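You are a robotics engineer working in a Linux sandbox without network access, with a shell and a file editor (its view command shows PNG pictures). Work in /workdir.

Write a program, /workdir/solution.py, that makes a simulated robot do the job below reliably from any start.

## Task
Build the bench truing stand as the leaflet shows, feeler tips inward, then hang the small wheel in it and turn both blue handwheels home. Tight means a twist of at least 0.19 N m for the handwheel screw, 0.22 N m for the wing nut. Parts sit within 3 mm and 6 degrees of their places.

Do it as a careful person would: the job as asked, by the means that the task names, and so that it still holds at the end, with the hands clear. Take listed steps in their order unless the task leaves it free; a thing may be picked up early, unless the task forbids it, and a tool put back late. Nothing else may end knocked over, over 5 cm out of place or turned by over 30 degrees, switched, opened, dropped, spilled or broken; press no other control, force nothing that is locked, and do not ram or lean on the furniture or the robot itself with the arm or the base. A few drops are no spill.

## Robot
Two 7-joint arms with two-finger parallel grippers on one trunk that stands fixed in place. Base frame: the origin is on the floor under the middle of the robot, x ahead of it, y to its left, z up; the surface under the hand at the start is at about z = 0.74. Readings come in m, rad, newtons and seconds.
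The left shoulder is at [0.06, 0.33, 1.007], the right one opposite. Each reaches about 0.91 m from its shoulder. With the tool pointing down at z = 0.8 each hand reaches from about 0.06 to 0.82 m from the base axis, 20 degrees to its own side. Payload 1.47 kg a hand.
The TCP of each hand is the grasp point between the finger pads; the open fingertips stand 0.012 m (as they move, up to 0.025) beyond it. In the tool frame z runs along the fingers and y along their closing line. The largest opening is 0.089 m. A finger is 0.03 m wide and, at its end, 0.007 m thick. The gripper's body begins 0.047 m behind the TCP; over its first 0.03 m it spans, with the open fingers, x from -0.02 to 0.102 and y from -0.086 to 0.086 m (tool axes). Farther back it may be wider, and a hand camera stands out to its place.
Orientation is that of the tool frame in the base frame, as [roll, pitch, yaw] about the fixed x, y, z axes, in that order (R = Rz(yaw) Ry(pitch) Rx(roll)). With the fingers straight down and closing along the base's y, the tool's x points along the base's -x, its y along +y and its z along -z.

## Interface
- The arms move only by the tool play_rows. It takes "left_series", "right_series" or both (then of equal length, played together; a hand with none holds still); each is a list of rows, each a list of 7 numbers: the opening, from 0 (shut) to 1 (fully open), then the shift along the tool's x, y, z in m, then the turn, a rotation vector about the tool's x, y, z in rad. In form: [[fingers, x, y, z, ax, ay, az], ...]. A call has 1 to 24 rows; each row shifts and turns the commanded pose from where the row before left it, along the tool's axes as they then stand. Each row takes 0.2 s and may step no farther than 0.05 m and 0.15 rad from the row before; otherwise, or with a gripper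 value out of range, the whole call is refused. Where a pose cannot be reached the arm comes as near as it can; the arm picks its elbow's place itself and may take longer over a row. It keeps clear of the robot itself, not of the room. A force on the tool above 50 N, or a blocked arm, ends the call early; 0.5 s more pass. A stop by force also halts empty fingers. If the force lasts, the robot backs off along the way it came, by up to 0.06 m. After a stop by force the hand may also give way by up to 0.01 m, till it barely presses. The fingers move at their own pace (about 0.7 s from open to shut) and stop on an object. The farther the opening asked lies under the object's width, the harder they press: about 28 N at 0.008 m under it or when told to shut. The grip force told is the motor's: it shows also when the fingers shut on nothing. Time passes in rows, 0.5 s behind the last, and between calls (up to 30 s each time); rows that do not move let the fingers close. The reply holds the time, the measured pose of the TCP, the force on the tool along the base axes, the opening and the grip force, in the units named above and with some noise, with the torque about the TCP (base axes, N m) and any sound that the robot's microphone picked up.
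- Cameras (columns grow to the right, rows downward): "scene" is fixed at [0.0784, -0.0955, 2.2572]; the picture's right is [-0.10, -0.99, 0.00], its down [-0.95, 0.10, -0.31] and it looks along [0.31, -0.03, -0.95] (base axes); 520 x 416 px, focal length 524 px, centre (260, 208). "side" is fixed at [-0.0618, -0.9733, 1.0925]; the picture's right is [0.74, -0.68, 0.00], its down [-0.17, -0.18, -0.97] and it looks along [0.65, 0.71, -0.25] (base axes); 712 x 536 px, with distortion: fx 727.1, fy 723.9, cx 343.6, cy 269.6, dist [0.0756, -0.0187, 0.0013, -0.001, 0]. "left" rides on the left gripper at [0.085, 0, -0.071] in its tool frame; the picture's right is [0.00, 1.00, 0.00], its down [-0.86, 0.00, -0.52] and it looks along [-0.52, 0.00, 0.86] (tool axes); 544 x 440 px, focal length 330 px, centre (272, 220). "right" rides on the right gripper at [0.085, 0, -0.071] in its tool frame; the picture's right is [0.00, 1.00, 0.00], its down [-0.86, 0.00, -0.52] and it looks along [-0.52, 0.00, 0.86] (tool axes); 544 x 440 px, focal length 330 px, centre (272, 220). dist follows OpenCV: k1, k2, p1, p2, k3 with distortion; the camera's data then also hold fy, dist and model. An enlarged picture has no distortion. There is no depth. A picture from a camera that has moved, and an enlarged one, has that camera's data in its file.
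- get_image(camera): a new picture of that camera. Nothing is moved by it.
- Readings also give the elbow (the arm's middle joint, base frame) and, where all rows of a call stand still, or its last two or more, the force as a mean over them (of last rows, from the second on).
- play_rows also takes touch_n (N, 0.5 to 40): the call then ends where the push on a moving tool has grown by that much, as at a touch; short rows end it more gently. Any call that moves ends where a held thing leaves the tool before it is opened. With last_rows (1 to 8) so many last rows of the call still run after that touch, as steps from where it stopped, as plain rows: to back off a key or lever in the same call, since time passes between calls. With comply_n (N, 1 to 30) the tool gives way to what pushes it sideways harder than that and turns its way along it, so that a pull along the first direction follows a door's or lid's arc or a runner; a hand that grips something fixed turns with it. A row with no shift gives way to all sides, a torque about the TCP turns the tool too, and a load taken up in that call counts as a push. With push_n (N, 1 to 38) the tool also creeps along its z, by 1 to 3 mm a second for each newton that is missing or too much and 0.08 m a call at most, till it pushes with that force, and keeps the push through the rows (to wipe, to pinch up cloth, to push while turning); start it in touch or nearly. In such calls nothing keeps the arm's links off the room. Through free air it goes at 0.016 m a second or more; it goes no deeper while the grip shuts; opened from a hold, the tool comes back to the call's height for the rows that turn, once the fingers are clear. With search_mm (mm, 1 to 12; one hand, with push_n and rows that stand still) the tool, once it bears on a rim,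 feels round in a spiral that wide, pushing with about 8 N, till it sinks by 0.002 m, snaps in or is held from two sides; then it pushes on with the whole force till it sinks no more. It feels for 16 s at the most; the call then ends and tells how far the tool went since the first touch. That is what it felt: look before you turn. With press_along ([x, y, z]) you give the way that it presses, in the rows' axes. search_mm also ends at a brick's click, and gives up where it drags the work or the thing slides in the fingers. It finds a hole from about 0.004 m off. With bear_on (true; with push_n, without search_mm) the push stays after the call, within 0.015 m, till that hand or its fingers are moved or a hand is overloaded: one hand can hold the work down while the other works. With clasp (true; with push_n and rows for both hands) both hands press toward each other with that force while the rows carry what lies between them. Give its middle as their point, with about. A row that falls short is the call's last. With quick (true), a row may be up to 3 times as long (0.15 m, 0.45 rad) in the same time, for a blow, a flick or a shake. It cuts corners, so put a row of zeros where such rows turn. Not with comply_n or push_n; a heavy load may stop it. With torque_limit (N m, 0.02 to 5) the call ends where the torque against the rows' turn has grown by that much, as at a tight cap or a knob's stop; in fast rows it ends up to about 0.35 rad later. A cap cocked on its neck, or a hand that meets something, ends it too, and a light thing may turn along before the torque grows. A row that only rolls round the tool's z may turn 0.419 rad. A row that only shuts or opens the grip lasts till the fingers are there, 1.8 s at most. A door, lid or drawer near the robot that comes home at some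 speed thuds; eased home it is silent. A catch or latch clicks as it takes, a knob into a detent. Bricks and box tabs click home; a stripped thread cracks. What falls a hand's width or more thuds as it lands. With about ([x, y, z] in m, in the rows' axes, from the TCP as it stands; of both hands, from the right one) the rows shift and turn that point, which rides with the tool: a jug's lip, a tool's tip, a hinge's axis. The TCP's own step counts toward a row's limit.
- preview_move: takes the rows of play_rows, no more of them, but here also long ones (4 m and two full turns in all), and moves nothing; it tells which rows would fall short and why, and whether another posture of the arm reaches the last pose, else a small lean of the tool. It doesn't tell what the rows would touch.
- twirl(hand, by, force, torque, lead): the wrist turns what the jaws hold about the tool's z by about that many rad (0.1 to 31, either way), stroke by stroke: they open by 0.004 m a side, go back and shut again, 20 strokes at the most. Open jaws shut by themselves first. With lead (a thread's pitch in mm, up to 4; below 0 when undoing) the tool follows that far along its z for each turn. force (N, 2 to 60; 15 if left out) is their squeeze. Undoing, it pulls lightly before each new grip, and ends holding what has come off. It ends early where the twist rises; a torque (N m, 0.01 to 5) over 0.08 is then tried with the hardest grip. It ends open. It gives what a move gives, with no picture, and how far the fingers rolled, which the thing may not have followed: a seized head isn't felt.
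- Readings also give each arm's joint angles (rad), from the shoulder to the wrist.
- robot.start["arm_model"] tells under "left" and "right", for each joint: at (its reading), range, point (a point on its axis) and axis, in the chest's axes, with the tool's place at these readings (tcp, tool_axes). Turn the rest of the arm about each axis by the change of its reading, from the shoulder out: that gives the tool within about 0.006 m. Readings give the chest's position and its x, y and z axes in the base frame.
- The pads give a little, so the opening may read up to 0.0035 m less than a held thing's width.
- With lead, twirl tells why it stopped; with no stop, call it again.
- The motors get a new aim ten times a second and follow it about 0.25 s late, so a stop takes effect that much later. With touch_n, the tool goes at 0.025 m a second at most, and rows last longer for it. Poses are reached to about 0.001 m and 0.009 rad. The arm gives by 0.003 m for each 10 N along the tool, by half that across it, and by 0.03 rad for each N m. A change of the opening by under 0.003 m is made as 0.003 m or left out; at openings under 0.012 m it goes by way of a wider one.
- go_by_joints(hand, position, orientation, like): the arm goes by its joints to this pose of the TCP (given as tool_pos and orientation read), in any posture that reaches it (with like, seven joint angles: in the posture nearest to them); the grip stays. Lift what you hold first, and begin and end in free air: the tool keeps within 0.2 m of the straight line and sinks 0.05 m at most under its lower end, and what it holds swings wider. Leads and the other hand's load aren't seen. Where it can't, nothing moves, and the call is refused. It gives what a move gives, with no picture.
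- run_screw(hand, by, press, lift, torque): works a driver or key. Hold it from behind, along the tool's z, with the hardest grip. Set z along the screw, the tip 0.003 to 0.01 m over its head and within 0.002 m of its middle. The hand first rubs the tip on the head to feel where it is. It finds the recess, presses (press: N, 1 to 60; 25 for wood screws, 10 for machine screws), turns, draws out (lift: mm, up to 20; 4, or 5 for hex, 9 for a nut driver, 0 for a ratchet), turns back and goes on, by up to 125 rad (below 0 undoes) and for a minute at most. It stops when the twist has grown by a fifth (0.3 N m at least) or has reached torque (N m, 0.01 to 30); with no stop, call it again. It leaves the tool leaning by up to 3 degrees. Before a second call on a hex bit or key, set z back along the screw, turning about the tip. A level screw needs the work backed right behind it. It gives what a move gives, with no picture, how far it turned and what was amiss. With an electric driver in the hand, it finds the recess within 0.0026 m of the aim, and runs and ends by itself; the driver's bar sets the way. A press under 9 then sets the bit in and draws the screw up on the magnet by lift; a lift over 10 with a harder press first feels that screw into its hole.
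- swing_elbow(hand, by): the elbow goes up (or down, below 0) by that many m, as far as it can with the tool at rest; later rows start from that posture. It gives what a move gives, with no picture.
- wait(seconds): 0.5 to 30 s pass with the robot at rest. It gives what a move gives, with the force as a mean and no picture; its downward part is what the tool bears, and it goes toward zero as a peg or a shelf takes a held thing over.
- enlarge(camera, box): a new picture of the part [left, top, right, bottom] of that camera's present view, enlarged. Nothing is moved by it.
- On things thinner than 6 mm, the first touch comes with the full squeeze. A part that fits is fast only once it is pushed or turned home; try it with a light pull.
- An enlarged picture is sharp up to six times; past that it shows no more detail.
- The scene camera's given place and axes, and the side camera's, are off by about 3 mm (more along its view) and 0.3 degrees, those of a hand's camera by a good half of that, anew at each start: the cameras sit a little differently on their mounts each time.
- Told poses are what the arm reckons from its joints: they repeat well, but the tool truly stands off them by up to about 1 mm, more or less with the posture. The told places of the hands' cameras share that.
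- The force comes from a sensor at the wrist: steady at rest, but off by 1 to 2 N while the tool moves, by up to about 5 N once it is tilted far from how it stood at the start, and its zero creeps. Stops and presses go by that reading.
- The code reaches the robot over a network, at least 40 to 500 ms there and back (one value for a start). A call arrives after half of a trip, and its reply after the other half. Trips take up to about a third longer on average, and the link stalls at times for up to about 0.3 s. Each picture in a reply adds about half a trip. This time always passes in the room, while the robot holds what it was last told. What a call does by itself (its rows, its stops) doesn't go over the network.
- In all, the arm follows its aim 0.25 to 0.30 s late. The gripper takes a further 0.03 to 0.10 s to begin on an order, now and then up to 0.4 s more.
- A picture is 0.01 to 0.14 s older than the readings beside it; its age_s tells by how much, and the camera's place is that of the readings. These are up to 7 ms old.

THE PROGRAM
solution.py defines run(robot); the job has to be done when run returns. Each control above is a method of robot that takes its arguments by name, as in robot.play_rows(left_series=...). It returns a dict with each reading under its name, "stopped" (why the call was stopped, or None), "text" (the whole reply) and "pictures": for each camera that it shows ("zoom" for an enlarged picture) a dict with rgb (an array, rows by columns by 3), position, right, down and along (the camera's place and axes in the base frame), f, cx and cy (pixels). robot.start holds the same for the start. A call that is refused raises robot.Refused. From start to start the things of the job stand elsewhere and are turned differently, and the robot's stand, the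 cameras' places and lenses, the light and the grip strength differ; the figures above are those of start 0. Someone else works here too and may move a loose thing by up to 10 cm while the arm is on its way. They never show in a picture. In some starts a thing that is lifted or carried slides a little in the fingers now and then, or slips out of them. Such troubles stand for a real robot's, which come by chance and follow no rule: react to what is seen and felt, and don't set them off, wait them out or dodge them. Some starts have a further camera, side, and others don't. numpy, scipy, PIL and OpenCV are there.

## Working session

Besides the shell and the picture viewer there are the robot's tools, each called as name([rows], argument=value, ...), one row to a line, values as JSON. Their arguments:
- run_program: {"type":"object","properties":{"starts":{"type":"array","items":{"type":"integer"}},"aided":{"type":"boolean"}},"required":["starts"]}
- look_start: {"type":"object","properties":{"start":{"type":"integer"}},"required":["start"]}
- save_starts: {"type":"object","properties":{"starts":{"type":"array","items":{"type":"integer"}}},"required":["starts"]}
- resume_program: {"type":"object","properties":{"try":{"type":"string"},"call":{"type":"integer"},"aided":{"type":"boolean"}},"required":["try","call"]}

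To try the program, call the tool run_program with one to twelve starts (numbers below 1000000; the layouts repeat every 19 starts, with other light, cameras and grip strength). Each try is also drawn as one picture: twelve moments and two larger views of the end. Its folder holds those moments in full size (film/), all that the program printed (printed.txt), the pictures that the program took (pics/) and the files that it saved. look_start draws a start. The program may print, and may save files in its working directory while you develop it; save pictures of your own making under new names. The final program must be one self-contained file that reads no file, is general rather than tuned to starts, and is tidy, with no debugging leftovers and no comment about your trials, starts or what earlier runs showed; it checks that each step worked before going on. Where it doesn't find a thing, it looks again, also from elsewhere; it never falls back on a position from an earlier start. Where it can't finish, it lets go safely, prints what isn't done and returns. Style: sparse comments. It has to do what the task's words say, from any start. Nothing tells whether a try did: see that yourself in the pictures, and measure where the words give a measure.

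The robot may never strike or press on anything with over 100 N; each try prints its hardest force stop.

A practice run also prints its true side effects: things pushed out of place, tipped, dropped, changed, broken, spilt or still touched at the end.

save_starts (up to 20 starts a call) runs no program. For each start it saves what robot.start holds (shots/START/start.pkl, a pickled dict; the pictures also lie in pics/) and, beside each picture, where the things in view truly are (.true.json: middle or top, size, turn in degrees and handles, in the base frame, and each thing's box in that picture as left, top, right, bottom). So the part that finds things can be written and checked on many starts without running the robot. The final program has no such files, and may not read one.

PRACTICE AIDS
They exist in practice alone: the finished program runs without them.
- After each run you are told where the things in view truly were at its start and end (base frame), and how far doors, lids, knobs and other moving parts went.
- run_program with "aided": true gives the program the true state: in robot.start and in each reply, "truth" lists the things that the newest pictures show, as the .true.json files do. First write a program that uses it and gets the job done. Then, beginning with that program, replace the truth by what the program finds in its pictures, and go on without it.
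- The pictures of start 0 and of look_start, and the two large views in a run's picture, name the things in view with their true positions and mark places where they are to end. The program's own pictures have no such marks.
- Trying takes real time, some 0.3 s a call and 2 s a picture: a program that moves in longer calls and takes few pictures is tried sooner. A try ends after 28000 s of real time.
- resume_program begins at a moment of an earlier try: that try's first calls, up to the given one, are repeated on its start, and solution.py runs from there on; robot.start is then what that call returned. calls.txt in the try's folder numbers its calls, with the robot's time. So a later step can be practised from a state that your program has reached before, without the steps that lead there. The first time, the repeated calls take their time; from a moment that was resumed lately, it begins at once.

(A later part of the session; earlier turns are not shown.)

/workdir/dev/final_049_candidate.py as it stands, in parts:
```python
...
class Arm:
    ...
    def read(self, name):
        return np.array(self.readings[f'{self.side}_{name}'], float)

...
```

run_program(starts=[190,192,194,197,198,199,201,202,204,206,207,208])

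```text
start 190: the program ran to its end; ended at 1519 s after 788 calls; force stops 0; side effects: none; picture: runs/051_start190/film.png
truly, at the start (base frame, m): stand base middle [0.55, -0.122, 0.762], turned -86.0 degrees; stand upright middle [0.65, -0.384, 0.823], turned -11.0 degrees; stand upright middle [0.713, 0.159, 0.823], turned -5.0 degrees; stud washer middle [0.715, -0.467, 0.759], turned -90.0 degrees; stud washer middle [0.66, -0.467, 0.759], turned -90.0 degrees; stud washer middle [0.605, -0.467, 0.759], turned -90.0 degrees; gauge bar middle [0.433, -0.578, 0.751], turned 152.0 degrees; rim feeler middle [0.541, -0.523, 0.785], turned 0.0 degrees; rim feeler middle [0.541, -0.467, 0.785], turned 0.0 degrees; small spoked wheel middle [0.72, 0.303, 0.858], turned 157.0 degrees; wing nut middle [0.556, -0.398, 0.748], turned 99.0 degrees; wing nut middle [0.777, -0.415, 0.748], turned -34.0 degrees; wing nut middle [0.674, -0.585, 0.748], turned 49.0 degrees; handwheel screw middle [0.448, -0.412, 0.773], turned -169.0 degrees; handwheel screw middle [0.532, 0.197, 0.773], turned -15.0 degrees; screw cradle middle [0.448, -0.418, 0.758], turned -87.0 degrees
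truly, at the end (base frame, m): stand base middle [0.551, -0.122, 0.762], turned -86.0 degrees; stand upright middle [0.618, -0.227, 0.849], turned 95.0 degrees; stand upright middle [0.603, -0.009, 0.849], turned -90.0 degrees; stud washer middle [0.471, -0.127, 0.773], turned 33.0 degrees; stud washer middle [0.621, -0.267, 0.773], turned 47.0 degrees; stud washer middle [0.6, 0.032, 0.773], turned -177.0 degrees; gauge bar middle [0.509, -0.125, 0.777], turned -86.0 degrees; rim feeler middle [0.553, -0.151, 0.807], turned -86.0 degrees; rim feeler middle [0.549, -0.094, 0.807], turned 94.0 degrees; small spoked wheel middle [0.611, -0.117, 0.916], turned 4.0 degrees; wing nut middle [0.6, 0.032, 0.785], turned 119.0 degrees; wing nut middle [0.621, -0.268, 0.785], turned 26.0 degrees; wing nut middle [0.471, -0.128, 0.785], turned -150.0 degrees; handwheel screw middle [0.617, -0.206, 0.916], turned 4.0 degrees; handwheel screw middle [0.604, -0.03, 0.916], turned -176.0 degrees; screw cradle middle [0.448, -0.418, 0.758], turned -87.0 degrees
The stand is built, the wheel hangs in it and both handwheels are home.

start 192: the program ran to its end; ended at 1412 s after 790 calls; force stops 0; side effects: none; picture: runs/051_start192/film.png
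truly, at the start (base frame, m): stand base middle [0.497, 0.088, 0.762], turned -91.0 degrees; stand upright middle [0.591, -0.186, 0.823], turned 10.0 degrees; stand upright middle [0.547, 0.35, 0.823], turned 16.0 degrees; stud washer middle [0.665, -0.267, 0.759], turned -90.0 degrees; stud washer middle [0.61, -0.267, 0.759], turned -90.0 degrees; stud washer middle [0.555, -0.267, 0.759], turned -90.0 degrees; gauge bar middle [0.469, -0.439, 0.751], turned 32.0 degrees; rim feeler middle [0.491, -0.323, 0.785], turned 0.0 degrees; rim feeler middle [0.491, -0.267, 0.785], turned 0.0 degrees; small spoked wheel middle [0.628, 0.497, 0.858], turned -176.0 degrees; wing nut middle [0.69, -0.164, 0.748], turned 73.0 degrees; wing nut middle [0.724, -0.324, 0.748], turned 124.0 degrees; wing nut middle [0.336, -0.246, 0.748], turned 86.0 degrees; handwheel screw middle [0.403, -0.234, 0.773], turned 178.0 degrees; handwheel screw middle [0.392, 0.353, 0.773], turned 21.0 degrees; leaflet middle [0.734, 0.126, 0.873], turned -91.0 degrees
truly, at the end (base frame, m): stand base middle [0.497, 0.088, 0.762], turned -91.0 degrees; stand upright middle [0.556, -0.023, 0.849], turned 87.0 degrees; stand upright middle [0.558, 0.196, 0.849], turned -98.0 degrees; stud washer middle [0.416, 0.089, 0.773], turned 163.0 degrees; stud washer middle [0.555, -0.063, 0.773], turned 28.0 degrees; stud washer middle [0.559, 0.238, 0.773], turned -61.0 degrees; gauge bar middle [0.454, 0.089, 0.777], turned -90.0 degrees; rim feeler middle [0.496, 0.061, 0.807], turned -91.0 degrees; rim feeler middle [0.496, 0.117, 0.807], turned 90.0 degrees; small spoked wheel middle [0.557, 0.086, 0.916], turned 179.0 degrees; wing nut middle [0.559, 0.237, 0.785], turned -63.0 degrees;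 wing nut middle [0.417, 0.089, 0.785], turned -50.0 degrees; wing nut middle [0.555, -0.063, 0.785], turned -146.0 degrees; handwheel screw middle [0.556, -0.002, 0.916], turned 0.0 degrees; handwheel screw middle [0.558, 0.175, 0.916], turned 180.0 degrees; screw cradle middle [0.392, 0.36, 0.758], turned 104.0 degrees
Trying again: the wing nut has left the fingers.
The stand is built, the wheel hangs in it and both handwheels are home.

start 194: the program ran to its end; ended at 1474 s after 741 calls; force stops 0; side effects: none; picture: runs/051_start194/film.png
truly, at the start (base frame, m): stand base middle [0.421, 0.112, 0.762], turned -90.0 degrees; stand upright middle [0.611, -0.175, 0.823], turned 0.0 degrees; stand upright middle [0.524, 0.386, 0.823], turned 24.0 degrees; stud washer middle [0.615, -0.267, 0.759], turned -90.0 degrees; stud washer middle [0.56, -0.267, 0.759], turned -90.0 degrees; stud washer middle [0.505, -0.267, 0.759], turned -90.0 degrees; gauge bar middle [0.334, -0.401, 0.751], turned 36.0 degrees; rim feeler middle [0.441, -0.323, 0.785], turned 0.0 degrees; rim feeler middle [0.441, -0.267, 0.785], turned 0.0 degrees; small spoked wheel middle [0.464, 0.528, 0.858], turned 175.0 degrees; wing nut middle [0.646, -0.378, 0.748], turned -168.0 degrees; wing nut middle [0.427, -0.224, 0.748], turned 131.0 degrees; wing nut middle [0.67, -0.242, 0.748], turned -71.0 degrees; handwheel screw middle [0.309, -0.152, 0.773], turned -179.0 degrees; handwheel screw middle [0.35, 0.369, 0.773], turned 3.0 degrees; leaflet middle [0.656, 0.11, 0.873], turned -87.0 degrees
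truly, at the end (base frame, m): stand base middle [0.42, 0.112, 0.762], turned -90.0 degrees; stand upright middle [0.481, 0.003, 0.849], turned 89.0 degrees; stand upright middle [0.479, 0.222, 0.849], turned -93.0 degrees; stud washer middle [0.34, 0.113, 0.773], turned -151.0 degrees; stud washer middle [0.48, -0.038, 0.773], turned -15.0 degrees; stud washer middle [0.479, 0.262, 0.773], turned -45.0 degrees; gauge bar middle [0.377, 0.112, 0.777], turned -90.0 degrees; rim feeler middle [0.419, 0.083, 0.807], turned -90.0 degrees; rim feeler middle [0.419, 0.14, 0.807], turned 90.0 degrees; small spoked wheel middle [0.479, 0.113, 0.916], turned 1.0 degrees; wing nut middle [0.34, 0.112, 0.785], turned 94.0 degrees; wing nut middle [0.48, 0.262, 0.785], turned -60.0 degrees; wing nut middle [0.48, -0.038, 0.785], turned -142.0 degrees; handwheel screw middle [0.481, 0.024, 0.916], turned 0.0 degrees; handwheel screw middle [0.479, 0.201, 0.916], turned 180.0 degrees; wheel chock middle [0.464, 0.528, 0.761], turned -96.0 degrees
The stand is built, the wheel hangs in it and both handwheels are home.

start 197: the program ran to its end; ended at 3946 s after 2045 calls; force stops 0; side effects: none; picture: runs/051_start197/film.png
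truly, at the start (base frame, m): stand base middle [0.442, -0.053, 0.762], turned -90.0 degrees; stand upright middle [0.549, -0.324, 0.823], turned -4.0 degrees; stand upright middle [0.54, 0.243, 0.823], turned 3.0 degrees; stud washer middle [0.612, -0.449, 0.759], turned -100.0 degrees; stud washer middle [0.558, -0.44, 0.759], turned -100.0 degrees; stud washer middle [0.504, -0.43, 0.759], turned -100.0 degrees; gauge bar middle [0.325, -0.517, 0.751], turned -9.0 degrees; rim feeler middle [0.431, -0.474, 0.785], turned -10.0 degrees; rim feeler middle [0.441, -0.418, 0.785], turned -10.0 degrees; small spoked wheel middle [0.563, 0.372, 0.858], turned -162.0 degrees; wing nut middle [0.685, -0.504, 0.748], turned -20.0 degrees; wing nut middle [0.449, -0.291, 0.748], turned -69.0 degrees; wing nut middle [0.711, -0.45, 0.748], turned 11.0 degrees; handwheel screw middle [0.342, -0.379, 0.773], turned -151.0 degrees; handwheel screw middle [0.352, 0.21, 0.773], turned -1.0 degrees; leaflet middle [0.673, -0.05, 0.873], turned -90.0 degrees
truly, at the end (base frame, m): stand base middle [0.442, -0.053, 0.762], turned -90.0 degrees; stand upright middle [0.502, -0.163, 0.849], turned -98.0 degrees; stand upright middle [0.502, 0.056, 0.849], turned 98.0 degrees; stud washer middle [0.501, -0.203, 0.775], turned 55.0 degrees; stud washer middle [0.502, -0.203, 0.773], turned -86.0 degrees; stud washer middle [0.502, 0.097, 0.773], turned -135.0 degrees; gauge bar middle [0.4, -0.054, 0.777], turned -90.0 degrees; rim feeler middle [0.431, -0.474, 0.785], turned -10.0 degrees; rim feeler middle [0.441, -0.418, 0.785], turned -10.0 degrees; small spoked wheel middle [0.563, 0.372, 0.858], turned -162.0 degrees; wing nut middle [0.685, -0.504, 0.748], turned -20.0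 degrees; wing nut middle [0.449, -0.291, 0.748], turned -69.0 degrees; wing nut middle [0.711, -0.45, 0.748], turned 11.0 degrees; handwheel screw middle [0.342, -0.379, 0.773], turned -151.0 degrees; handwheel screw middle [0.352, 0.21, 0.773], turned -1.0 degrees; screw cradle middle [0.344, -0.386, 0.758], turned -68.0 degrees
Trying again: the washer is not at its place.
Trying again: the washer has left the fingers.
Trying again: the washer has left the fingers.
Trying again: the washer is not at its place.
Trying again: no hand can bring the washer to its place.
Trying again: the washer is nowhere to be seen.
Trying again: the washer is nowhere to be seen.
Trying again: the washer is nowhere to be seen.
Trying again: the washer is nowhere to be seen.
Trying again: the washer is nowhere to be seen.
Trying again: the washer is nowhere to be seen.
Trying again: the washer is nowhere to be seen.
Trying again: the washer is nowhere to be seen.
Stopped: the washer is nowhere to be seen.
Not done: 1 x washer, 3 x wing nut, 2 x feeler, 1 x wheel, 2 x handwheel

start 198: the program ran to its end; ended at 2009 s after 951 calls; force stops 0; side effects: none; picture: runs/051_start198/film.png
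truly, at the start (base frame, m): stand base middle [0.409, 0.041, 0.762], turned -90.0 degrees; stand upright middle [0.55, -0.232, 0.823], turned 11.0 degrees; stand upright middle [0.521, 0.317, 0.823], turned -6.0 degrees; stud washer middle [0.619, -0.319, 0.759], turned -63.0 degrees; stud washer middle [0.57, -0.344, 0.759], turned -63.0 degrees; stud washer middle [0.521, -0.369, 0.759], turned -63.0 degrees; gauge bar middle [0.316, -0.371, 0.751], turned 1.0 degrees; rim feeler middle [0.49, -0.449, 0.785], turned 27.0 degrees; rim feeler middle [0.465, -0.399, 0.785], turned 27.0 degrees; small spoked wheel middle [0.478, 0.469, 0.858], turned 147.0 degrees; wing nut middle [0.457, -0.345, 0.748], turned 80.0 degrees; wing nut middle [0.687, -0.362, 0.748], turned -78.0 degrees; wing nut middle [0.353, -0.468, 0.748], turned 6.0 degrees; handwheel screw middle [0.276, -0.221, 0.773], turned 168.0 degrees; handwheel screw middle [0.288, 0.32, 0.773], turned 28.0 degrees; leaflet middle [0.643, 0.049, 0.873], turned -91.0 degrees
truly, at the end (base frame, m): stand base middle [0.409, 0.041, 0.762], turned -90.0 degrees; stand upright middle [0.469, -0.068, 0.849], turned 95.0 degrees; stand upright middle [0.47, 0.15, 0.849], turned -90.0 degrees; stud washer middle [0.469, 0.191, 0.773], turned -15.0 degrees; stud washer middle [0.47, -0.109, 0.773], turned 45.0 degrees; stud washer middle [0.33, 0.041, 0.773], turned 164.0 degrees; gauge bar middle [0.368, 0.041, 0.777], turned -90.0 degrees; rim feeler middle [0.41, 0.012, 0.807], turned -90.0 degrees; rim feeler middle [0.41, 0.069, 0.807], turned 90.0 degrees; small spoked wheel middle [0.469, 0.041, 0.916], turned -1.0 degrees; wing nut middle [0.469, 0.191, 0.785], turned -52.0 degrees; wing nut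 middle [0.469, -0.109, 0.785], turned 27.0 degrees; wing nut middle [0.329, 0.041, 0.785], turned -168.0 degrees; handwheel screw middle [0.469, -0.047, 0.916], turned 1.0 degrees; handwheel screw middle [0.47, 0.129, 0.916], turned -180.0 degrees; wheel chock middle [0.478, 0.468, 0.761], turned -123.0 degrees
truly, parts that move: light switch rocker turns from -7 (shut) to 7 (open) degrees: 7 at the start, 7 to 7 on the way, 7 at the end
Trying again: the wing nut has left the fingers.
Trying again: the wing nut has left the fingers.
Trying again: the wing nut has left the fingers.
Trying again: the wing nut has left the fingers.
The stand is built, the wheel hangs in it and both handwheels are home.

start 199: the program ran to its end; ended at 1528 s after 760 calls; force stops 0; side effects: none; picture: runs/051_start199/film.png
truly, at the start (base frame, m): stand base middle [0.523, 0.107, 0.762], turned -89.0 degrees; stand upright middle [0.544, -0.141, 0.823], turned 7.0 degrees; stand upright middle [0.613, 0.351, 0.823], turned 4.0 degrees; stud washer middle [0.665, -0.267, 0.759], turned -90.0 degrees; stud washer middle [0.61, -0.267, 0.759], turned -90.0 degrees; stud washer middle [0.555, -0.267, 0.759], turned -90.0 degrees; gauge bar middle [0.388, -0.345, 0.751], turned -108.0 degrees; rim feeler middle [0.491, -0.323, 0.785], turned 0.0 degrees; rim feeler middle [0.491, -0.267, 0.785], turned 0.0 degrees; small spoked wheel middle [0.62, 0.472, 0.858], turned 170.0 degrees; wing nut middle [0.505, -0.381, 0.748], turned 8.0 degrees; wing nut middle [0.731, -0.201, 0.748], turned -88.0 degrees; wing nut middle [0.587, -0.213, 0.748], turned -178.0 degrees; handwheel screw middle [0.369, -0.199, 0.773], turned -163.0 degrees; handwheel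 screw middle [0.395, 0.375, 0.773], turned 3.0 degrees; screw cradle middle [0.37, -0.206, 0.758], turned -81.0 degrees
truly, at the end (base frame, m): stand base middle [0.523, 0.107, 0.762], turned -89.0 degrees; stand upright middle [0.584, -0.002, 0.849], turned 94.0 degrees; stand upright middle [0.583, 0.217, 0.849], turned -90.0 degrees; stud washer middle [0.443, 0.107, 0.773], turned -75.0 degrees; stud washer middle [0.585, -0.043, 0.773], turned 30.0 degrees; stud washer middle [0.582, 0.258, 0.773], turned -52.0 degrees; gauge bar middle [0.481, 0.106, 0.777], turned -90.0 degrees; rim feeler middle [0.524, 0.078, 0.807], turned -90.0 degrees; rim feeler middle [0.523, 0.135, 0.807], turned 91.0 degrees; small spoked wheel middle [0.583, 0.107, 0.916], turned 0.0 degrees; wing nut middle [0.443, 0.107, 0.785], turned 35.0 degrees; wing nut middle [0.585, -0.042, 0.785], turned 38.0 degrees; wing nut middle [0.582, 0.258, 0.785], turned 120.0 degrees; handwheel screw middle [0.584, 0.02, 0.916], turned 1.0 degrees; handwheel screw middle [0.583, 0.196, 0.916], turned -179.0 degrees; screw cradle middle [0.396, 0.381, 0.758], turned 85.0 degrees
Trying again: the wing nut has left the fingers.
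The stand is built, the wheel hangs in it and both handwheels are home.

start 201: the program ran to its end; ended at 1427 s after 714 calls; force stops 0; side effects: none; picture: runs/051_start201/film.png
truly, at the start (base frame, m): stand base middle [0.449, 0.017, 0.762], turned -92.0 degrees; stand upright middle [0.549, -0.217, 0.823], turned -4.0 degrees; stand upright middle [0.5, 0.27, 0.823], turned 21.0 degrees; stud washer middle [0.586, -0.332, 0.759], turned -86.0 degrees; stud washer middle [0.531, -0.336, 0.759], turned -86.0 degrees; stud washer middle [0.476, -0.339, 0.759], turned -86.0 degrees; gauge bar middle [0.318, -0.402, 0.751], turned -1.0 degrees; rim feeler middle [0.416, -0.399, 0.785], turned 4.0 degrees; rim feeler middle [0.412, -0.343, 0.785], turned 4.0 degrees; small spoked wheel middle [0.555, 0.456, 0.858], turned -148.0 degrees; wing nut middle [0.528, -0.471, 0.748], turned -157.0 degrees; wing nut middle [0.443, -0.225, 0.748], turned 179.0 degrees; wing nut middle [0.651, -0.252, 0.748], turned -116.0 degrees; handwheel screw middle [0.307, -0.238, 0.773], turned -169.0 degrees; handwheel screw middle [0.327, 0.291, 0.773], turned 14.0 degrees; screw cradle middle [0.306, -0.245, 0.758], turned -87.0 degrees
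truly, at the end (base frame, m): stand base middle [0.449, 0.016, 0.762], turned -92.0 degrees; stand upright middle [0.505, -0.095, 0.849], turned 89.0 degrees; stand upright middle [0.513, 0.123, 0.849], turned -95.0 degrees; stud washer middle [0.369, 0.019, 0.773], turned 131.0 degrees; stud washer middle [0.515, 0.164, 0.773], turned -49.0 degrees; stud washer middle [0.504, -0.136, 0.773], turned -17.0 degrees; gauge bar middle [0.407, 0.018, 0.777], turned -92.0 degrees; rim feeler middle [0.448, -0.012, 0.807], turned -92.0 degrees; rim feeler middle [0.45, 0.045, 0.807], turned 88.0 degrees; small spoked wheel middle [0.509, 0.015, 0.916], turned 178.0 degrees; wing nut middle [0.369, 0.019, 0.785], turned 37.0 degrees; wing nut middle [0.515, 0.164, 0.785], turned -57.0 degrees; wing nut middle [0.504, -0.136, 0.785], turned 35.0 degrees; handwheel screw middle [0.506, -0.074, 0.916], turned -2.0 degrees; handwheel screw middle [0.512, 0.102, 0.916], turned 178.0 degrees; screw cradle middle [0.326, 0.298, 0.758], turned 97.0 degrees
Trying again: the wing nut has left the fingers.
The stand is built, the wheel hangs in it and both handwheels are home.

start 202: the program ran to its end; ended at 1312 s after 702 calls; force stops 0; side effects: none; picture: runs/051_start202/film.png
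truly, at the start (base frame, m): stand base middle [0.559, 0.017, 0.762], turned -90.0 degrees; stand upright middle [0.664, -0.213, 0.823], turned 2.0 degrees; stand upright middle [0.603, 0.256, 0.823], turned -10.0 degrees; stud washer middle [0.715, -0.317, 0.759], turned -90.0 degrees; stud washer middle [0.66, -0.317, 0.759], turned -90.0 degrees; stud washer middle [0.605, -0.317, 0.759], turned -90.0 degrees; gauge bar middle [0.434, -0.448, 0.751], turned -13.0 degrees; rim feeler middle [0.541, -0.373, 0.785], turned 0.0 degrees; rim feeler middle [0.541, -0.317, 0.785], turned 0.0 degrees; small spoked wheel middle [0.628, 0.468, 0.858], turned -152.0 degrees; wing nut middle [0.692, -0.44, 0.748], turned 43.0 degrees; wing nut middle [0.812, -0.34, 0.748], turned -85.0 degrees; wing nut middle [0.6, -0.273, 0.748], turned -149.0 degrees; handwheel screw middle [0.435, -0.271, 0.773], turned 151.0 degrees; handwheel screw middle [0.445, 0.282, 0.773], turned -16.0 degrees; screw cradle middle [0.449, 0.288, 0.758], turned 66.0 degrees
truly, at the end (base frame, m): stand base middle [0.559, 0.017, 0.762], turned -90.0 degrees; stand upright middle [0.618, -0.092, 0.849], turned 96.0 degrees; stand upright middle [0.62, 0.127, 0.849], turned -89.0 degrees; stud washer middle [0.479, 0.017, 0.773], turned -166.0 degrees; stud washer middle [0.618, -0.133, 0.773], turned 29.0 degrees; stud washer middle [0.62, 0.167, 0.773], turned -1.0 degrees; gauge bar middle [0.516, 0.017, 0.777], turned -90.0 degrees; rim feeler middle [0.559, -0.011, 0.807], turned -91.0 degrees; rim feeler middle [0.559, 0.045, 0.807], turned 90.0 degrees; small spoked wheel middle [0.618, 0.018, 0.916], turned 0.0 degrees; wing nut middle [0.479, 0.018, 0.785], turned 36.0 degrees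; wing nut middle [0.618, -0.133, 0.785], turned 37.0 degrees; wing nut middle [0.62, 0.167, 0.785], turned 94.0 degrees; handwheel screw middle [0.618, -0.071, 0.916], turned 0.0 degrees; handwheel screw middle [0.62, 0.105, 0.916], turned 180.0 degrees; screw cradle middle [0.448, 0.288, 0.758], turned 66.0 degrees
The stand is built, the wheel hangs in it and both handwheels are home.

start 204: the program ran to its end; ended at 1376 s after 765 calls; force stops 1, the hardest at 50 N; side effects: none; picture: runs/051_start204/film.png
truly, at the start (base frame, m): stand base middle [0.381, 0.015, 0.762], turned -89.0 degrees; stand upright middle [0.515, -0.26, 0.823], turned 4.0 degrees; stand upright middle [0.499, 0.273, 0.823], turned -15.0 degrees; stud washer middle [0.565, -0.367, 0.759], turned -90.0 degrees; stud washer middle [0.51, -0.367, 0.759], turned -90.0 degrees; stud washer middle [0.455, -0.367, 0.759], turned -90.0 degrees; gauge bar middle [0.301, -0.462, 0.751], turned 3.0 degrees; rim feeler middle [0.391, -0.423, 0.785], turned 0.0 degrees; rim feeler middle [0.391, -0.367, 0.785], turned 0.0 degrees; small spoked wheel middle [0.49, 0.395, 0.858], turned 173.0 degrees; wing nut middle [0.463, -0.308, 0.748], turned 8.0 degrees; wing nut middle [0.609, -0.263, 0.748], turned 87.0 degrees; wing nut middle [0.436, -0.502, 0.748], turned 143.0 degrees; handwheel screw middle [0.275, -0.307, 0.773], turned 167.0 degrees; handwheel screw middle [0.321, 0.298, 0.773], turned 23.0 degrees; wing nut board middle [0.48, -0.395, 0.754], turned -90.0 degrees
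truly, at the end (base frame, m): stand base middle [0.381, 0.015, 0.762], turned -89.0 degrees; stand upright middle [0.442, -0.093, 0.849], turned 96.0 degrees; stand upright middle [0.44, 0.125, 0.849], turned -91.0 degrees; stud washer middle [0.301, 0.015, 0.773], turned -60.0 degrees; stud washer middle [0.443, -0.134, 0.773], turned 135.0 degrees; stud washer middle [0.44, 0.166, 0.773], turned -149.0 degrees; gauge bar middle [0.34, 0.015, 0.777], turned -89.0 degrees; rim feeler middle [0.382, -0.012, 0.807], turned -89.0 degrees; rim feeler middle [0.381, 0.044, 0.807], turned 91.0 degrees; small spoked wheel middle [0.442, 0.016, 0.916], turned -180.0 degrees; wing nut middle [0.443, -0.134, 0.785], turned 31.0 degrees; wing nut middle [0.439, 0.166, 0.785], turned -65.0 degrees; wing nut middle [0.301, 0.014, 0.785], turned 26.0 degrees; handwheel screw middle [0.442, -0.072, 0.916], turned 1.0 degrees; handwheel screw middle [0.441, 0.104, 0.916], turned -179.0 degrees; wheel chock middle [0.49, 0.395, 0.761], turned -98.0 degrees
The stand is built, the wheel hangs in it and both handwheels are home.

start 206: the program ran to its end; ended at 1552 s after 836 calls; force stops 1, the hardest at 50 N; side effects: none; picture: runs/051_start206/film.png
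truly, at the start (base frame, m): stand base middle [0.425, 0.056, 0.762], turned -85.0 degrees; stand upright middle [0.479, -0.213, 0.823], turned -3.0 degrees; stand upright middle [0.537, 0.295, 0.823], turned 4.0 degrees; stud washer middle [0.624, -0.292, 0.759], turned -72.0 degrees; stud washer middle [0.572, -0.31, 0.759], turned -72.0 degrees; stud washer middle [0.519, -0.327, 0.759], turned -72.0 degrees; gauge bar middle [0.341, -0.411, 0.751], turned 14.0 degrees; rim feeler middle [0.477, -0.4, 0.785], turned 18.0 degrees; rim feeler middle [0.459, -0.347, 0.785], turned 18.0 degrees; small spoked wheel middle [0.641, 0.439, 0.858], turned 162.0 degrees; wing nut middle [0.589, -0.342, 0.758], turned 28.0 degrees; wing nut middle [0.642, -0.235, 0.748], turned -68.0 degrees; wing nut middle [0.713, -0.367, 0.748], turned -174.0 degrees; handwheel screw middle [0.355, -0.264, 0.773], turned -162.0 degrees; handwheel screw middle [0.391, 0.373, 0.773], turned -7.0 degrees; screw cradle middle [0.356, -0.271, 0.758], turned -80.0 degrees
truly, at the end (base frame, m): stand base middle [0.425, 0.056, 0.762], turned -85.0 degrees; stand upright middle [0.494, -0.048, 0.849], turned 99.0 degrees; stand upright middle [0.476, 0.169, 0.849], turned -93.0 degrees; stud washer middle [0.473, 0.211, 0.773], turned -26.0 degrees; stud washer middle [0.497, -0.088, 0.773], turned -116.0 degrees; stud washer middle [0.345, 0.05, 0.773], turned -57.0 degrees; gauge bar middle [0.384, 0.052, 0.777], turned -85.0 degrees; rim feeler middle [0.428, 0.027, 0.807], turned -86.0 degrees; rim feeler middle [0.423, 0.083, 0.807], turned 95.0 degrees; small spoked wheel middle [0.486, 0.06, 0.916], turned -176.0 degrees; wing nut middle [0.497, -0.089, 0.785], turned 34.0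 degrees; wing nut middle [0.473, 0.21, 0.785], turned -46.0 degrees; wing nut middle [0.346, 0.049, 0.785], turned -173.0 degrees; handwheel screw middle [0.492, -0.027, 0.916], turned 4.0 degrees; handwheel screw middle [0.478, 0.148, 0.916], turned -175.0 degrees; screw cradle middle [0.393, 0.379, 0.758], turned 76.0 degrees
The stand is built, the wheel hangs in it and both handwheels are home.

start 207: the program ran to its end; ended at 1355 s after 757 calls; force stops 0; side effects: none; picture: runs/051_start207/film.png
truly, at the start (base frame, m): stand base middle [0.462, 0.1, 0.762], turned -89.0 degrees; stand upright middle [0.618, -0.183, 0.823], turned -7.0 degrees; stand upright middle [0.577, 0.353, 0.823], turned -4.0 degrees; stud washer middle [0.621, -0.276, 0.759], turned -89.0 degrees; stud washer middle [0.566, -0.277, 0.759], turned -89.0 degrees; stud washer middle [0.511, -0.278, 0.759], turned -89.0 degrees; gauge bar middle [0.35, -0.37, 0.751], turned -88.0 degrees; rim feeler middle [0.449, -0.335, 0.785], turned 1.0 degrees; rim feeler middle [0.448, -0.279, 0.785], turned 1.0 degrees; small spoked wheel middle [0.556, 0.506, 0.858], turned -148.0 degrees; wing nut middle [0.615, -0.42, 0.748], turned -15.0 degrees; wing nut middle [0.685, -0.311, 0.748], turned -121.0 degrees; wing nut middle [0.444, -0.42, 0.748], turned -174.0 degrees; handwheel screw middle [0.352, -0.21, 0.773], turned -155.0 degrees; handwheel screw middle [0.352, 0.369, 0.773], turned -8.0 degrees; leaflet middle [0.694, 0.075, 0.873], turned -89.0 degrees
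truly, at the end (base frame, m): stand base middle [0.461, 0.1, 0.762], turned -89.0 degrees; stand upright middle [0.522, -0.009, 0.849], turned 96.0 degrees; stand upright middle [0.519, 0.21, 0.849], turned -93.0 degrees; stud washer middle [0.381, 0.099, 0.773], turned 180.0 degrees; stud washer middle [0.522, -0.049, 0.773], turned 30.0 degrees; stud washer middle [0.519, 0.25, 0.773], turned -44.0 degrees; gauge bar middle [0.419, 0.1, 0.777], turned -90.0 degrees; rim feeler middle [0.461, 0.072, 0.807], turned -89.0 degrees; rim feeler middle [0.46, 0.129, 0.807], turned 91.0 degrees; small spoked wheel middle [0.52, 0.1, 0.916], turned 1.0 degrees; wing nut middle [0.381, 0.099, 0.785], turned -53.0 degrees; wing nut middle [0.519, 0.251, 0.785], turned -59.0 degrees; wing nut middle [0.523, -0.049, 0.785], turned 37.0 degrees; handwheel screw middle [0.521, 0.012, 0.916], turned 1.0 degrees; handwheel screw middle [0.519, 0.188, 0.916], turned -180.0 degrees; screw cradle middle [0.353, 0.376, 0.758], turned 75.0 degrees
Trying again: the washer does not go in.
The stand is built, the wheel hangs in it and both handwheels are home.

start 208: the program ran to its end; ended at 1241 s after 702 calls; force stops 0; side effects: none; picture: runs/051_start208/film.png
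truly, at the start (base frame, m): stand base middle [0.42, 0.073, 0.762], turned -90.0 degrees; stand upright middle [0.522, -0.182, 0.823], turned -13.0 degrees; stand upright middle [0.49, 0.339, 0.823], turned -11.0 degrees; stud washer middle [0.628, -0.263, 0.759], turned -91.0 degrees; stud washer middle [0.573, -0.263, 0.759], turned -91.0 degrees; stud washer middle [0.518, -0.262, 0.759], turned -91.0 degrees; gauge bar middle [0.334, -0.405, 0.751], turned 12.0 degrees; rim feeler middle [0.453, -0.317, 0.785], turned -1.0 degrees; rim feeler middle [0.454, -0.261, 0.785], turned -1.0 degrees; small spoked wheel middle [0.47, 0.524, 0.858], turned 177.0 degrees; wing nut middle [0.428, -0.387, 0.748], turned -161.0 degrees; wing nut middle [0.597, -0.412, 0.748], turned 67.0 degrees; wing nut middle [0.654, -0.408, 0.748], turned -21.0 degrees; handwheel screw middle [0.364, -0.233, 0.773], turned -162.0 degrees; handwheel screw middle [0.362, 0.379, 0.773], turned 39.0 degrees; screw cradle middle [0.364, -0.24, 0.758], turned -79.0 degrees
truly, at the end (base frame, m): stand base middle [0.42, 0.074, 0.762], turned -90.0 degrees; stand upright middle [0.48, -0.036, 0.849], turned 92.0 degrees; stand upright middle [0.48, 0.183, 0.849], turned -92.0 degrees; stud washer middle [0.341, 0.074, 0.773], turned -121.0 degrees; stud washer middle [0.481, -0.076, 0.773], turned -136.0 degrees; stud washer middle [0.48, 0.224, 0.773], turned -150.0 degrees; gauge bar middle [0.378, 0.073, 0.777], turned -90.0 degrees; rim feeler middle [0.421, 0.045, 0.807], turned -90.0 degrees; rim feeler middle [0.42, 0.101, 0.807], turned 90.0 degrees; small spoked wheel middle [0.481, 0.074, 0.916], turned 180.0 degrees; wing nut middle [0.48, 0.224, 0.785], turned -53.0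 degrees; wing nut middle [0.48, -0.076, 0.785], turned 40.0 degrees; wing nut middle [0.34, 0.073, 0.785], turned 25.0 degrees; handwheel screw middle [0.48, -0.015, 0.916], turned 0.0 degrees; handwheel screw middle [0.48, 0.162, 0.916], turned -179.0 degrees; screw cradle middle [0.359, 0.385, 0.758], turned 122.0 degrees
The stand is built, the wheel hangs in it and both handwheels are home.
```

View /workdir/runs/051_start197/film.png

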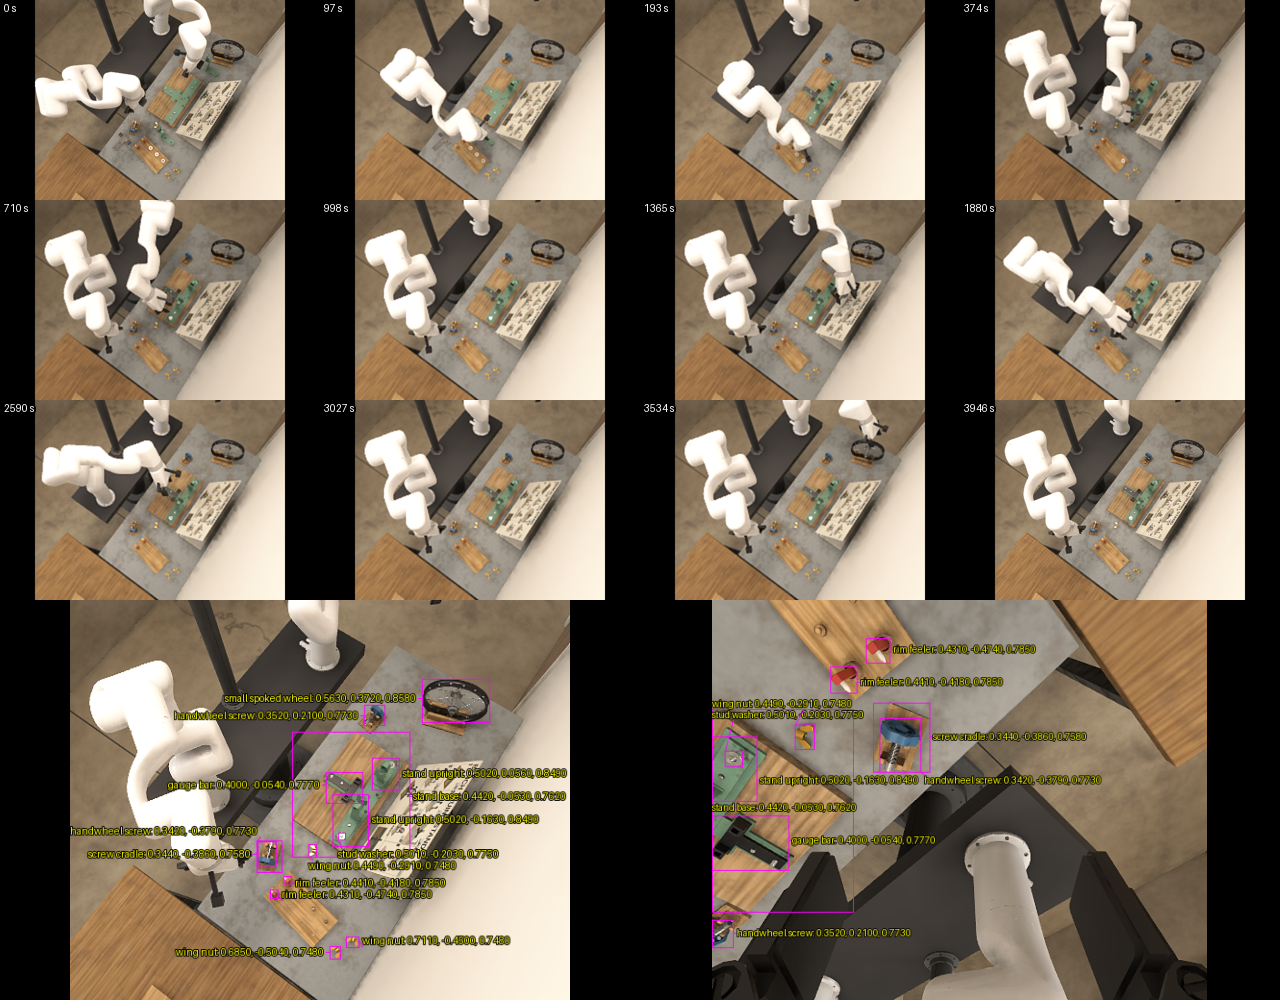

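```bash
cd /workdir; head -c 600 runs/051_start197/calls.txt; echo; ls runs/051_start197/pics | grep png | awk -F_ '{printf "%s_%s ",$1,$2}' | sed 's/.png//g' | cut -c1-1800; cat dev/t_end.py | head -30
```

```text
1 2.3 s go_by_joints
2 4.5 s go_by_joints
3 4.7 s get_image
4 7.1 s go_by_joints
5 9.4 s go_by_joints
6 9.5 s get_image
7 11.2 s go_by_joints
8 11.4 s get_image
9 13.7 s go_by_joints
10 13.8 s get_image
11 16.5 s go_by_joints
12 16.7 s get_image
13 19.1 s go_by_joints
14 19.2 s get_image
15 21.7 s go_by_joints
16 21.9 s get_image
17 46.2 s go_by_joints
18 48.3 s play_rows
19 51.2 s go_by_joints
20 51.4 s enlarge
21 53.6 s play_rows
22 54.5 s play_rows
23 55.4 s play_rows
24 56.3 s play_rows
25 60.0 s play_rows
26 60.9 s play_rows
27 61.8 s play_rows
28 62.7 s play_rows
29 63.8 s play_rows
30 6
000_left 000_right 000_scene 000_side 003_right 007_left 009_left 012_left 014_right 017_right 019_right 025_zoom 041_zoom 043_zoom 054_zoom 061_zoom 070_zoom 072_zoom 083_zoom 088_zoom 1001_zoom 1005_zoom 1009_zoom 1016_zoom 1019_zoom 1024_zoom 1028_zoom 1030_zoom 1032_zoom 1036_zoom 1038_zoom 103_zoom 1045_zoom 1047_zoom 1050_right 1054_left 1056_left 1058_left 105_zoom 1062_right 1064_right 1066_right 1068_right 1071_right 1074_right 1079_left 1081_left 1084_zoom 1090_zoom 1093_zoom 1099_zoom 1102_zoom 1107_zoom 1113_zoom 1117_zoom 1120_zoom 1124_zoom 1128_zoom 1134_zoom 1138_zoom 1141_zoom 1146_zoom 1154_zoom 1160_zoom 1166_zoom 1171_zoom 1176_zoom 117_zoom 1180_zoom 1185_zoom 1187_zoom 1193_zoom 1195_zoom 1200_right 1204_left 1206_left 1208_left 1212_right 1214_right 1216_right 1218_right 1221_right 1223_right 1228_left 1230_left 1236_zoom 123_zoom 1244_zoom 1247_zoom 1252_zoom 1254_zoom 1256_zoom 1261_zoom 1266_zoom 1270_zoom 1277_zoom 1280_zoom 1285_zoom 1290_zoom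 1294_zoom 1298_zoom 1306_zoom 1309_zoom 1313_zoom 1317_zoom 1319_zoom 1321_zoom 1325_zoom 1327_zoom 1334_zoom 1336_zoom 1339_right 1343_left 1345_left 1347_left 134_zoom 1351_right 1353_right 1355_right 1357_right 1360_right 1362_right 1368_left 1370_left 1373_zoom 137_zoom 1380_zoom 1384_zoom 1386_zoom 1392_zoom 1394_zoom 1399_right 1403_left 1405_left 1407_left 1411_right 1413_right 1415_right 1417_right 1421_right 1423_right 1428_left 1430_left 1435_zoom 1443_zoom 1446_zoom 1451_zoom 1453_zoom 1455_zoom 1460_zoom 1465_zoom 1469_zoom 1476_zoom 1479_zoom 1484_zoom 1489_zoom 148_zoom 1494_zoom 1498_zoom 1505_zoom 1508_zoom 1512_zoom 1516_zoom 1518_zoom 1520_zoom 1524_zoom 1526_zoom 1533_zoom 1535_zoom 1538_right 1542_left 1544_left 1546_left 1550_right 1552_right 1554_right 1556_right 1559_right 1561_ri
import numpy as np
D={
114:"550 -122 -86|618 -227 603 -9|470 -127 620 -267 600 32|508 -125|552 -150 548 -93|610 -118|599 32 621 -267 470 -127|616 -206 604 -30",
115:"369 45 -91|427 -66 432 153|289 46 425 -106 432 193|327 46|368 17 369 73|429 44|432 194 426 -106 289 47|427 -44 431 132",
117:"427 -20 -93|481 -133 492 86|347 -16 479 -173 495 126|384 -18|424 -49 428 7|487 -23|494 127 479 -173 347 -16|482 -112 491 65",
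118:"421 112 -90|481 3 481 221|340 112 481 -38 481 261|379 111|420 82 422 139|480 111|341 112 481 262 481 -38|481 24 481 200",
119:"419 1 -85|488 -103 470 115|340 -6 491 -143 467 155|377 -3|421 -28 416 28|479 6|491 -144 466 155 339 -6|486 -82 472 94",
120:"486 90 80|407 -6 446 208|565 76 453 249 400 -47|527 82|490 117 480 62|427 101|453 248 565 76 400 -47|411 14 442 187",
123:"524 108 -90|584 -2 583 218|444 106 585 -42 583 258|482 107|524 79 524 136|583 107|444 107 585 -42 582 258|584 19 583 197",
124:"567 -22 -87|632 -127 621 91|487 -25 635 -168 619 132|525 -23|568 -49 565 8|627 -17|634 -168 619 131 487 -25|631 -106 622 70",
127:"418 -9 -79|497 -106 457 109|339 -24 504 -145 449 149|377 -17|423 -38 413 18|476 2|339 -24 449 150 505 -145|493 -85 461 89",
128:"381 16 -89|443 -93 441 125|302 14 443 -133 440 166|340 15|382 -13 382 43|442 17|443 -134 440 166 301 15|443 -72 441 104",
129:"553 54 -91|611 -58 615 162|474 56 610 -97 616 203|512 55|553 25 554 82|613 52|616 202 610 -98 473 55|611 -36 615 141",
131:"462 100 -89|523 -9 521 209|381 99 524 -50 520 250|419 99|460 70 461 126|522 99|382 99 520 250 523 -50|523 12 521 188"}
N=dict(upright=[(-109.5,60),(109.5,60)],washer=[(-150,60),(150,60),(0,-80)],bar=[(0,-42.2)],feeler=[(-28.15,0),(28.15,0)],wheel=[(0,60)],nut=[(-150,60),(150,60),(0,-80)],screw=[(-88.3,60),(88.3,60)])
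for s,d in D.items():
    g=[np.array(x.split(),float) for x in d.split('|')]; x,y,a=g[0]; best=None
    for da in np.linspace(-.5,.5,11):
        c,sn=np.cos(np.radians(a+da)),np.sin(np.radians(a+da)); R=np.array([[c,-sn],[sn,c]])
        e={k:max(np.linalg.norm(np.array(n)-p,axis=1).min() for p in (v.reshape(-1,2)-(x,y))@R) for (k,n),v in zip(N.items(),g[1:])}
        if best is None or e['nut']<best['nut']: best=e
    print(s,{k:round(float(v),1) for k,v in best.items()})
```

```bash
cd /workdir/dev && python3 - <<'EOF'
s=open('t_end.py').read()
i,j=s.index('D={'),s.index('N=dict')
D='''D={
190:"551 -122 -86|618 -227 603 -9|471 -127 621 -267 600 32|509 -125|553 -151 549 -94|611 -117|600 32 621 -268 471 -128|617 -206 604 -30",
192:"497 88 -91|556 -23 558 196|416 89 555 -63 559 238|454 89|496 61 496 117|557 86|559 237 417 89 555 -63|556 -2 558 175",
194:"420 112 -90|481 3 479 222|340 113 480 -38 479 262|377 112|419 83 419 140|479 113|340 112 480 262 480 -38|481 24 479 201",
198:"409 41 -90|469 -68 470 150|469 191 470 -109 330 41|368 41|410 12 410 69|469 41|469 191 469 -109 329 41|469 -47 470 129",
199:"523 107 -89|584 -2 583 217|443 107 585 -43 582 258|481 106|524 78 523 135|583 107|443 107 585 -42 582 258|584 20 583 196",
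201:"449 16 -92|505 -95 513 123|369 19 515 164 504 -136|407 18|448 -12 450 45|509 15|369 19 515 164 504 -136|506 -74 512 102",
202:"559 17 -90|618 -92 620 127|479 17 618 -133 620 167|516 17|559 -11 559 45|618 18|479 18 618 -133 620 167|618 -71 620 105",
204:"381 15 -89|442 -93 440 125|301 15 443 -134 440 166|340 15|382 -12 381 44|442 16|443 -134 439 166 301 14|442 -72 441 104",
206:"425 56 -85|494 -48 476 169|473 211 497 -88 345 50|384 52|428 27 423 83|486 60|497 -89 473 210 346 49|492 -27 478 148",
207:"461 100 -89|522 -9 519 210|381 99 522 -49 519 250|419 100|461 72 460 129|520 100|381 99 519 251 523 -49|521 12 519 188",
208:"420 74 -90|480 -36 480 183|341 74 481 -76 480 224|378 73|421 45 420 101|481 74|480 224 480 -76 340 73|480 -15 480 162"}
'''
open('t_end2.py','w').write(s[:i]+D+s[j:])
EOF
python3 t_end2.py; cd ../runs/051_start197; ls pics/*.png | sed 's#pics/##' | sort -n | sed -n 21,62p | tr '\n' ' '; awk '$1>=85 && $1<=330 && ($4=="enlarge"||$4=="get_image"){printf "%s(%s) ",$1,$2}' calls.txt; cat /workdir/mm
```

```text
190 {'upright': 0.5, 'washer': 0.6, 'bar': 0.1, 'feeler': 0.9, 'wheel': 0.8, 'nut': 0.6, 'screw': 0.7}
192 {'upright': 0.9, 'washer': 1.0, 'bar': 0.9, 'feeler': 1.6, 'wheel': 1.2, 'nut': 0.2, 'screw': 0.9}
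194 {'upright': 1.1, 'washer': 1.0, 'bar': 0.8, 'feeler': 1.3, 'wheel': 1.4, 'nut': 0.0, 'screw': 1.2}
198 {'upright': 1.1, 'washer': 1.0, 'bar': 1.2, 'feeler': 1.3, 'wheel': 0.0, 'nut': 0.0, 'screw': 1.0}
199 {'upright': 1.2, 'washer': 0.8, 'bar': 0.6, 'feeler': 1.1, 'wheel': 0.6, 'nut': 0.8, 'screw': 0.9}
201 {'upright': 0.6, 'washer': 0.6, 'bar': 0.5, 'feeler': 0.9, 'wheel': 1.2, 'nut': 0.6, 'screw': 0.5}
202 {'upright': 1.0, 'washer': 0.6, 'bar': 0.9, 'feeler': 0.2, 'wheel': 1.7, 'nut': 0.4, 'screw': 0.8}
204 {'upright': 0.8, 'washer': 1.1, 'bar': 1.3, 'feeler': 1.3, 'wheel': 1.0, 'nut': 0.2, 'screw': 1.2}
206 {'upright': 1.1, 'washer': 0.8, 'bar': 1.2, 'feeler': 1.2, 'wheel': 1.5, 'nut': 0.9, 'screw': 1.0}
207 {'upright': 0.6, 'washer': 1.1, 'bar': 0.6, 'feeler': 1.0, 'wheel': 1.3, 'nut': 0.2, 'screw': 1.4}
208 {'upright': 0.8, 'washer': 1.0, 'bar': 0.9, 'feeler': 1.2, 'wheel': 1.0, 'nut': 0.7, 'screw': 1.0}
103_zoom.png 105_zoom.png 117_zoom.png 123_zoom.png 134_zoom.png 137_zoom.png 148_zoom.png 157_zoom.png 163_zoom.png 177_zoom.png 179_zoom.png 188_zoom.png 192_zoom.png 193_zoom.png 195_zoom.png 204_zoom.png 212_zoom.png 221_zoom.png 234_zoom.png 251_zoom.png 256_zoom.png 272_zoom.png 280_zoom.png 288_zoom.png 302_zoom.png 307_zoom.png 313_zoom.png 337_zoom.png 345_zoom.png 350_zoom.png 359_zoom.png 373_zoom.png 375_zoom.png 383_zoom.png 386_zoom.png 387_zoom.png 391_zoom.png 404_zoom.png 415_zoom.png 423_zoom.png 432_zoom.png 434_zoom.png 85(158.5) 95(175.4) 100(183.3) 110(201.1) 112(203.8) 122(217.7) 130(232.2) 135(242.3) 148(258.8) 150(261.1) 158(271.3) 162(277.6) 163(278.6) 165(280.2) 173(295.5) 180(308.7) 188(323.2) 200(340.6) 216(363.6) 221(371.6) 236(392.2) 243(405.6) 250(420.4) 263(438.7) 268(448.8) 274(459.2) 296(490.8) 304(505.0) 309(511.7) 317(529.1)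 330(547.4) #!/usr/bin/env python3
import sys,glob,cv2
sys.path.insert(0,'/workdir')
from mont import mont
a=sys.argv[1:]; cols=int(a[0]); sc=float(a[1]); fs=[f for g in a[2:] for f in sorted(glob.glob('/workdir/runs/'+g))]
print([f.split('/')[-1] for f in fs]); mont([cv2.imread(f) for f in fs],'/tmp/m.png',cols=cols,scale=sc)
```

```bash
cd /workdir && ./mm 5 0.5 $(for n in 148 157 163 177 179 188 192 193 195 204 212 221 234 251 256 272 280 288 302 307; do echo 051_start197/pics/${n}_zoom.png; done); python3 -c "
import cv2; print(cv2.imread('/tmp/m.png').shape, cv2.imread('/workdir/runs/051_start197/pics/188_zoom.png').shape)"
```

```text
['148_zoom.png', '157_zoom.png', '163_zoom.png', '177_zoom.png', '179_zoom.png', '188_zoom.png', '192_zoom.png', '193_zoom.png', '195_zoom.png', '204_zoom.png', '212_zoom.png', '221_zoom.png', '234_zoom.png', '251_zoom.png', '256_zoom.png', '272_zoom.png', '280_zoom.png', '288_zoom.png', '302_zoom.png', '307_zoom.png']
(880, 1360, 3) (440, 544, 3)
```

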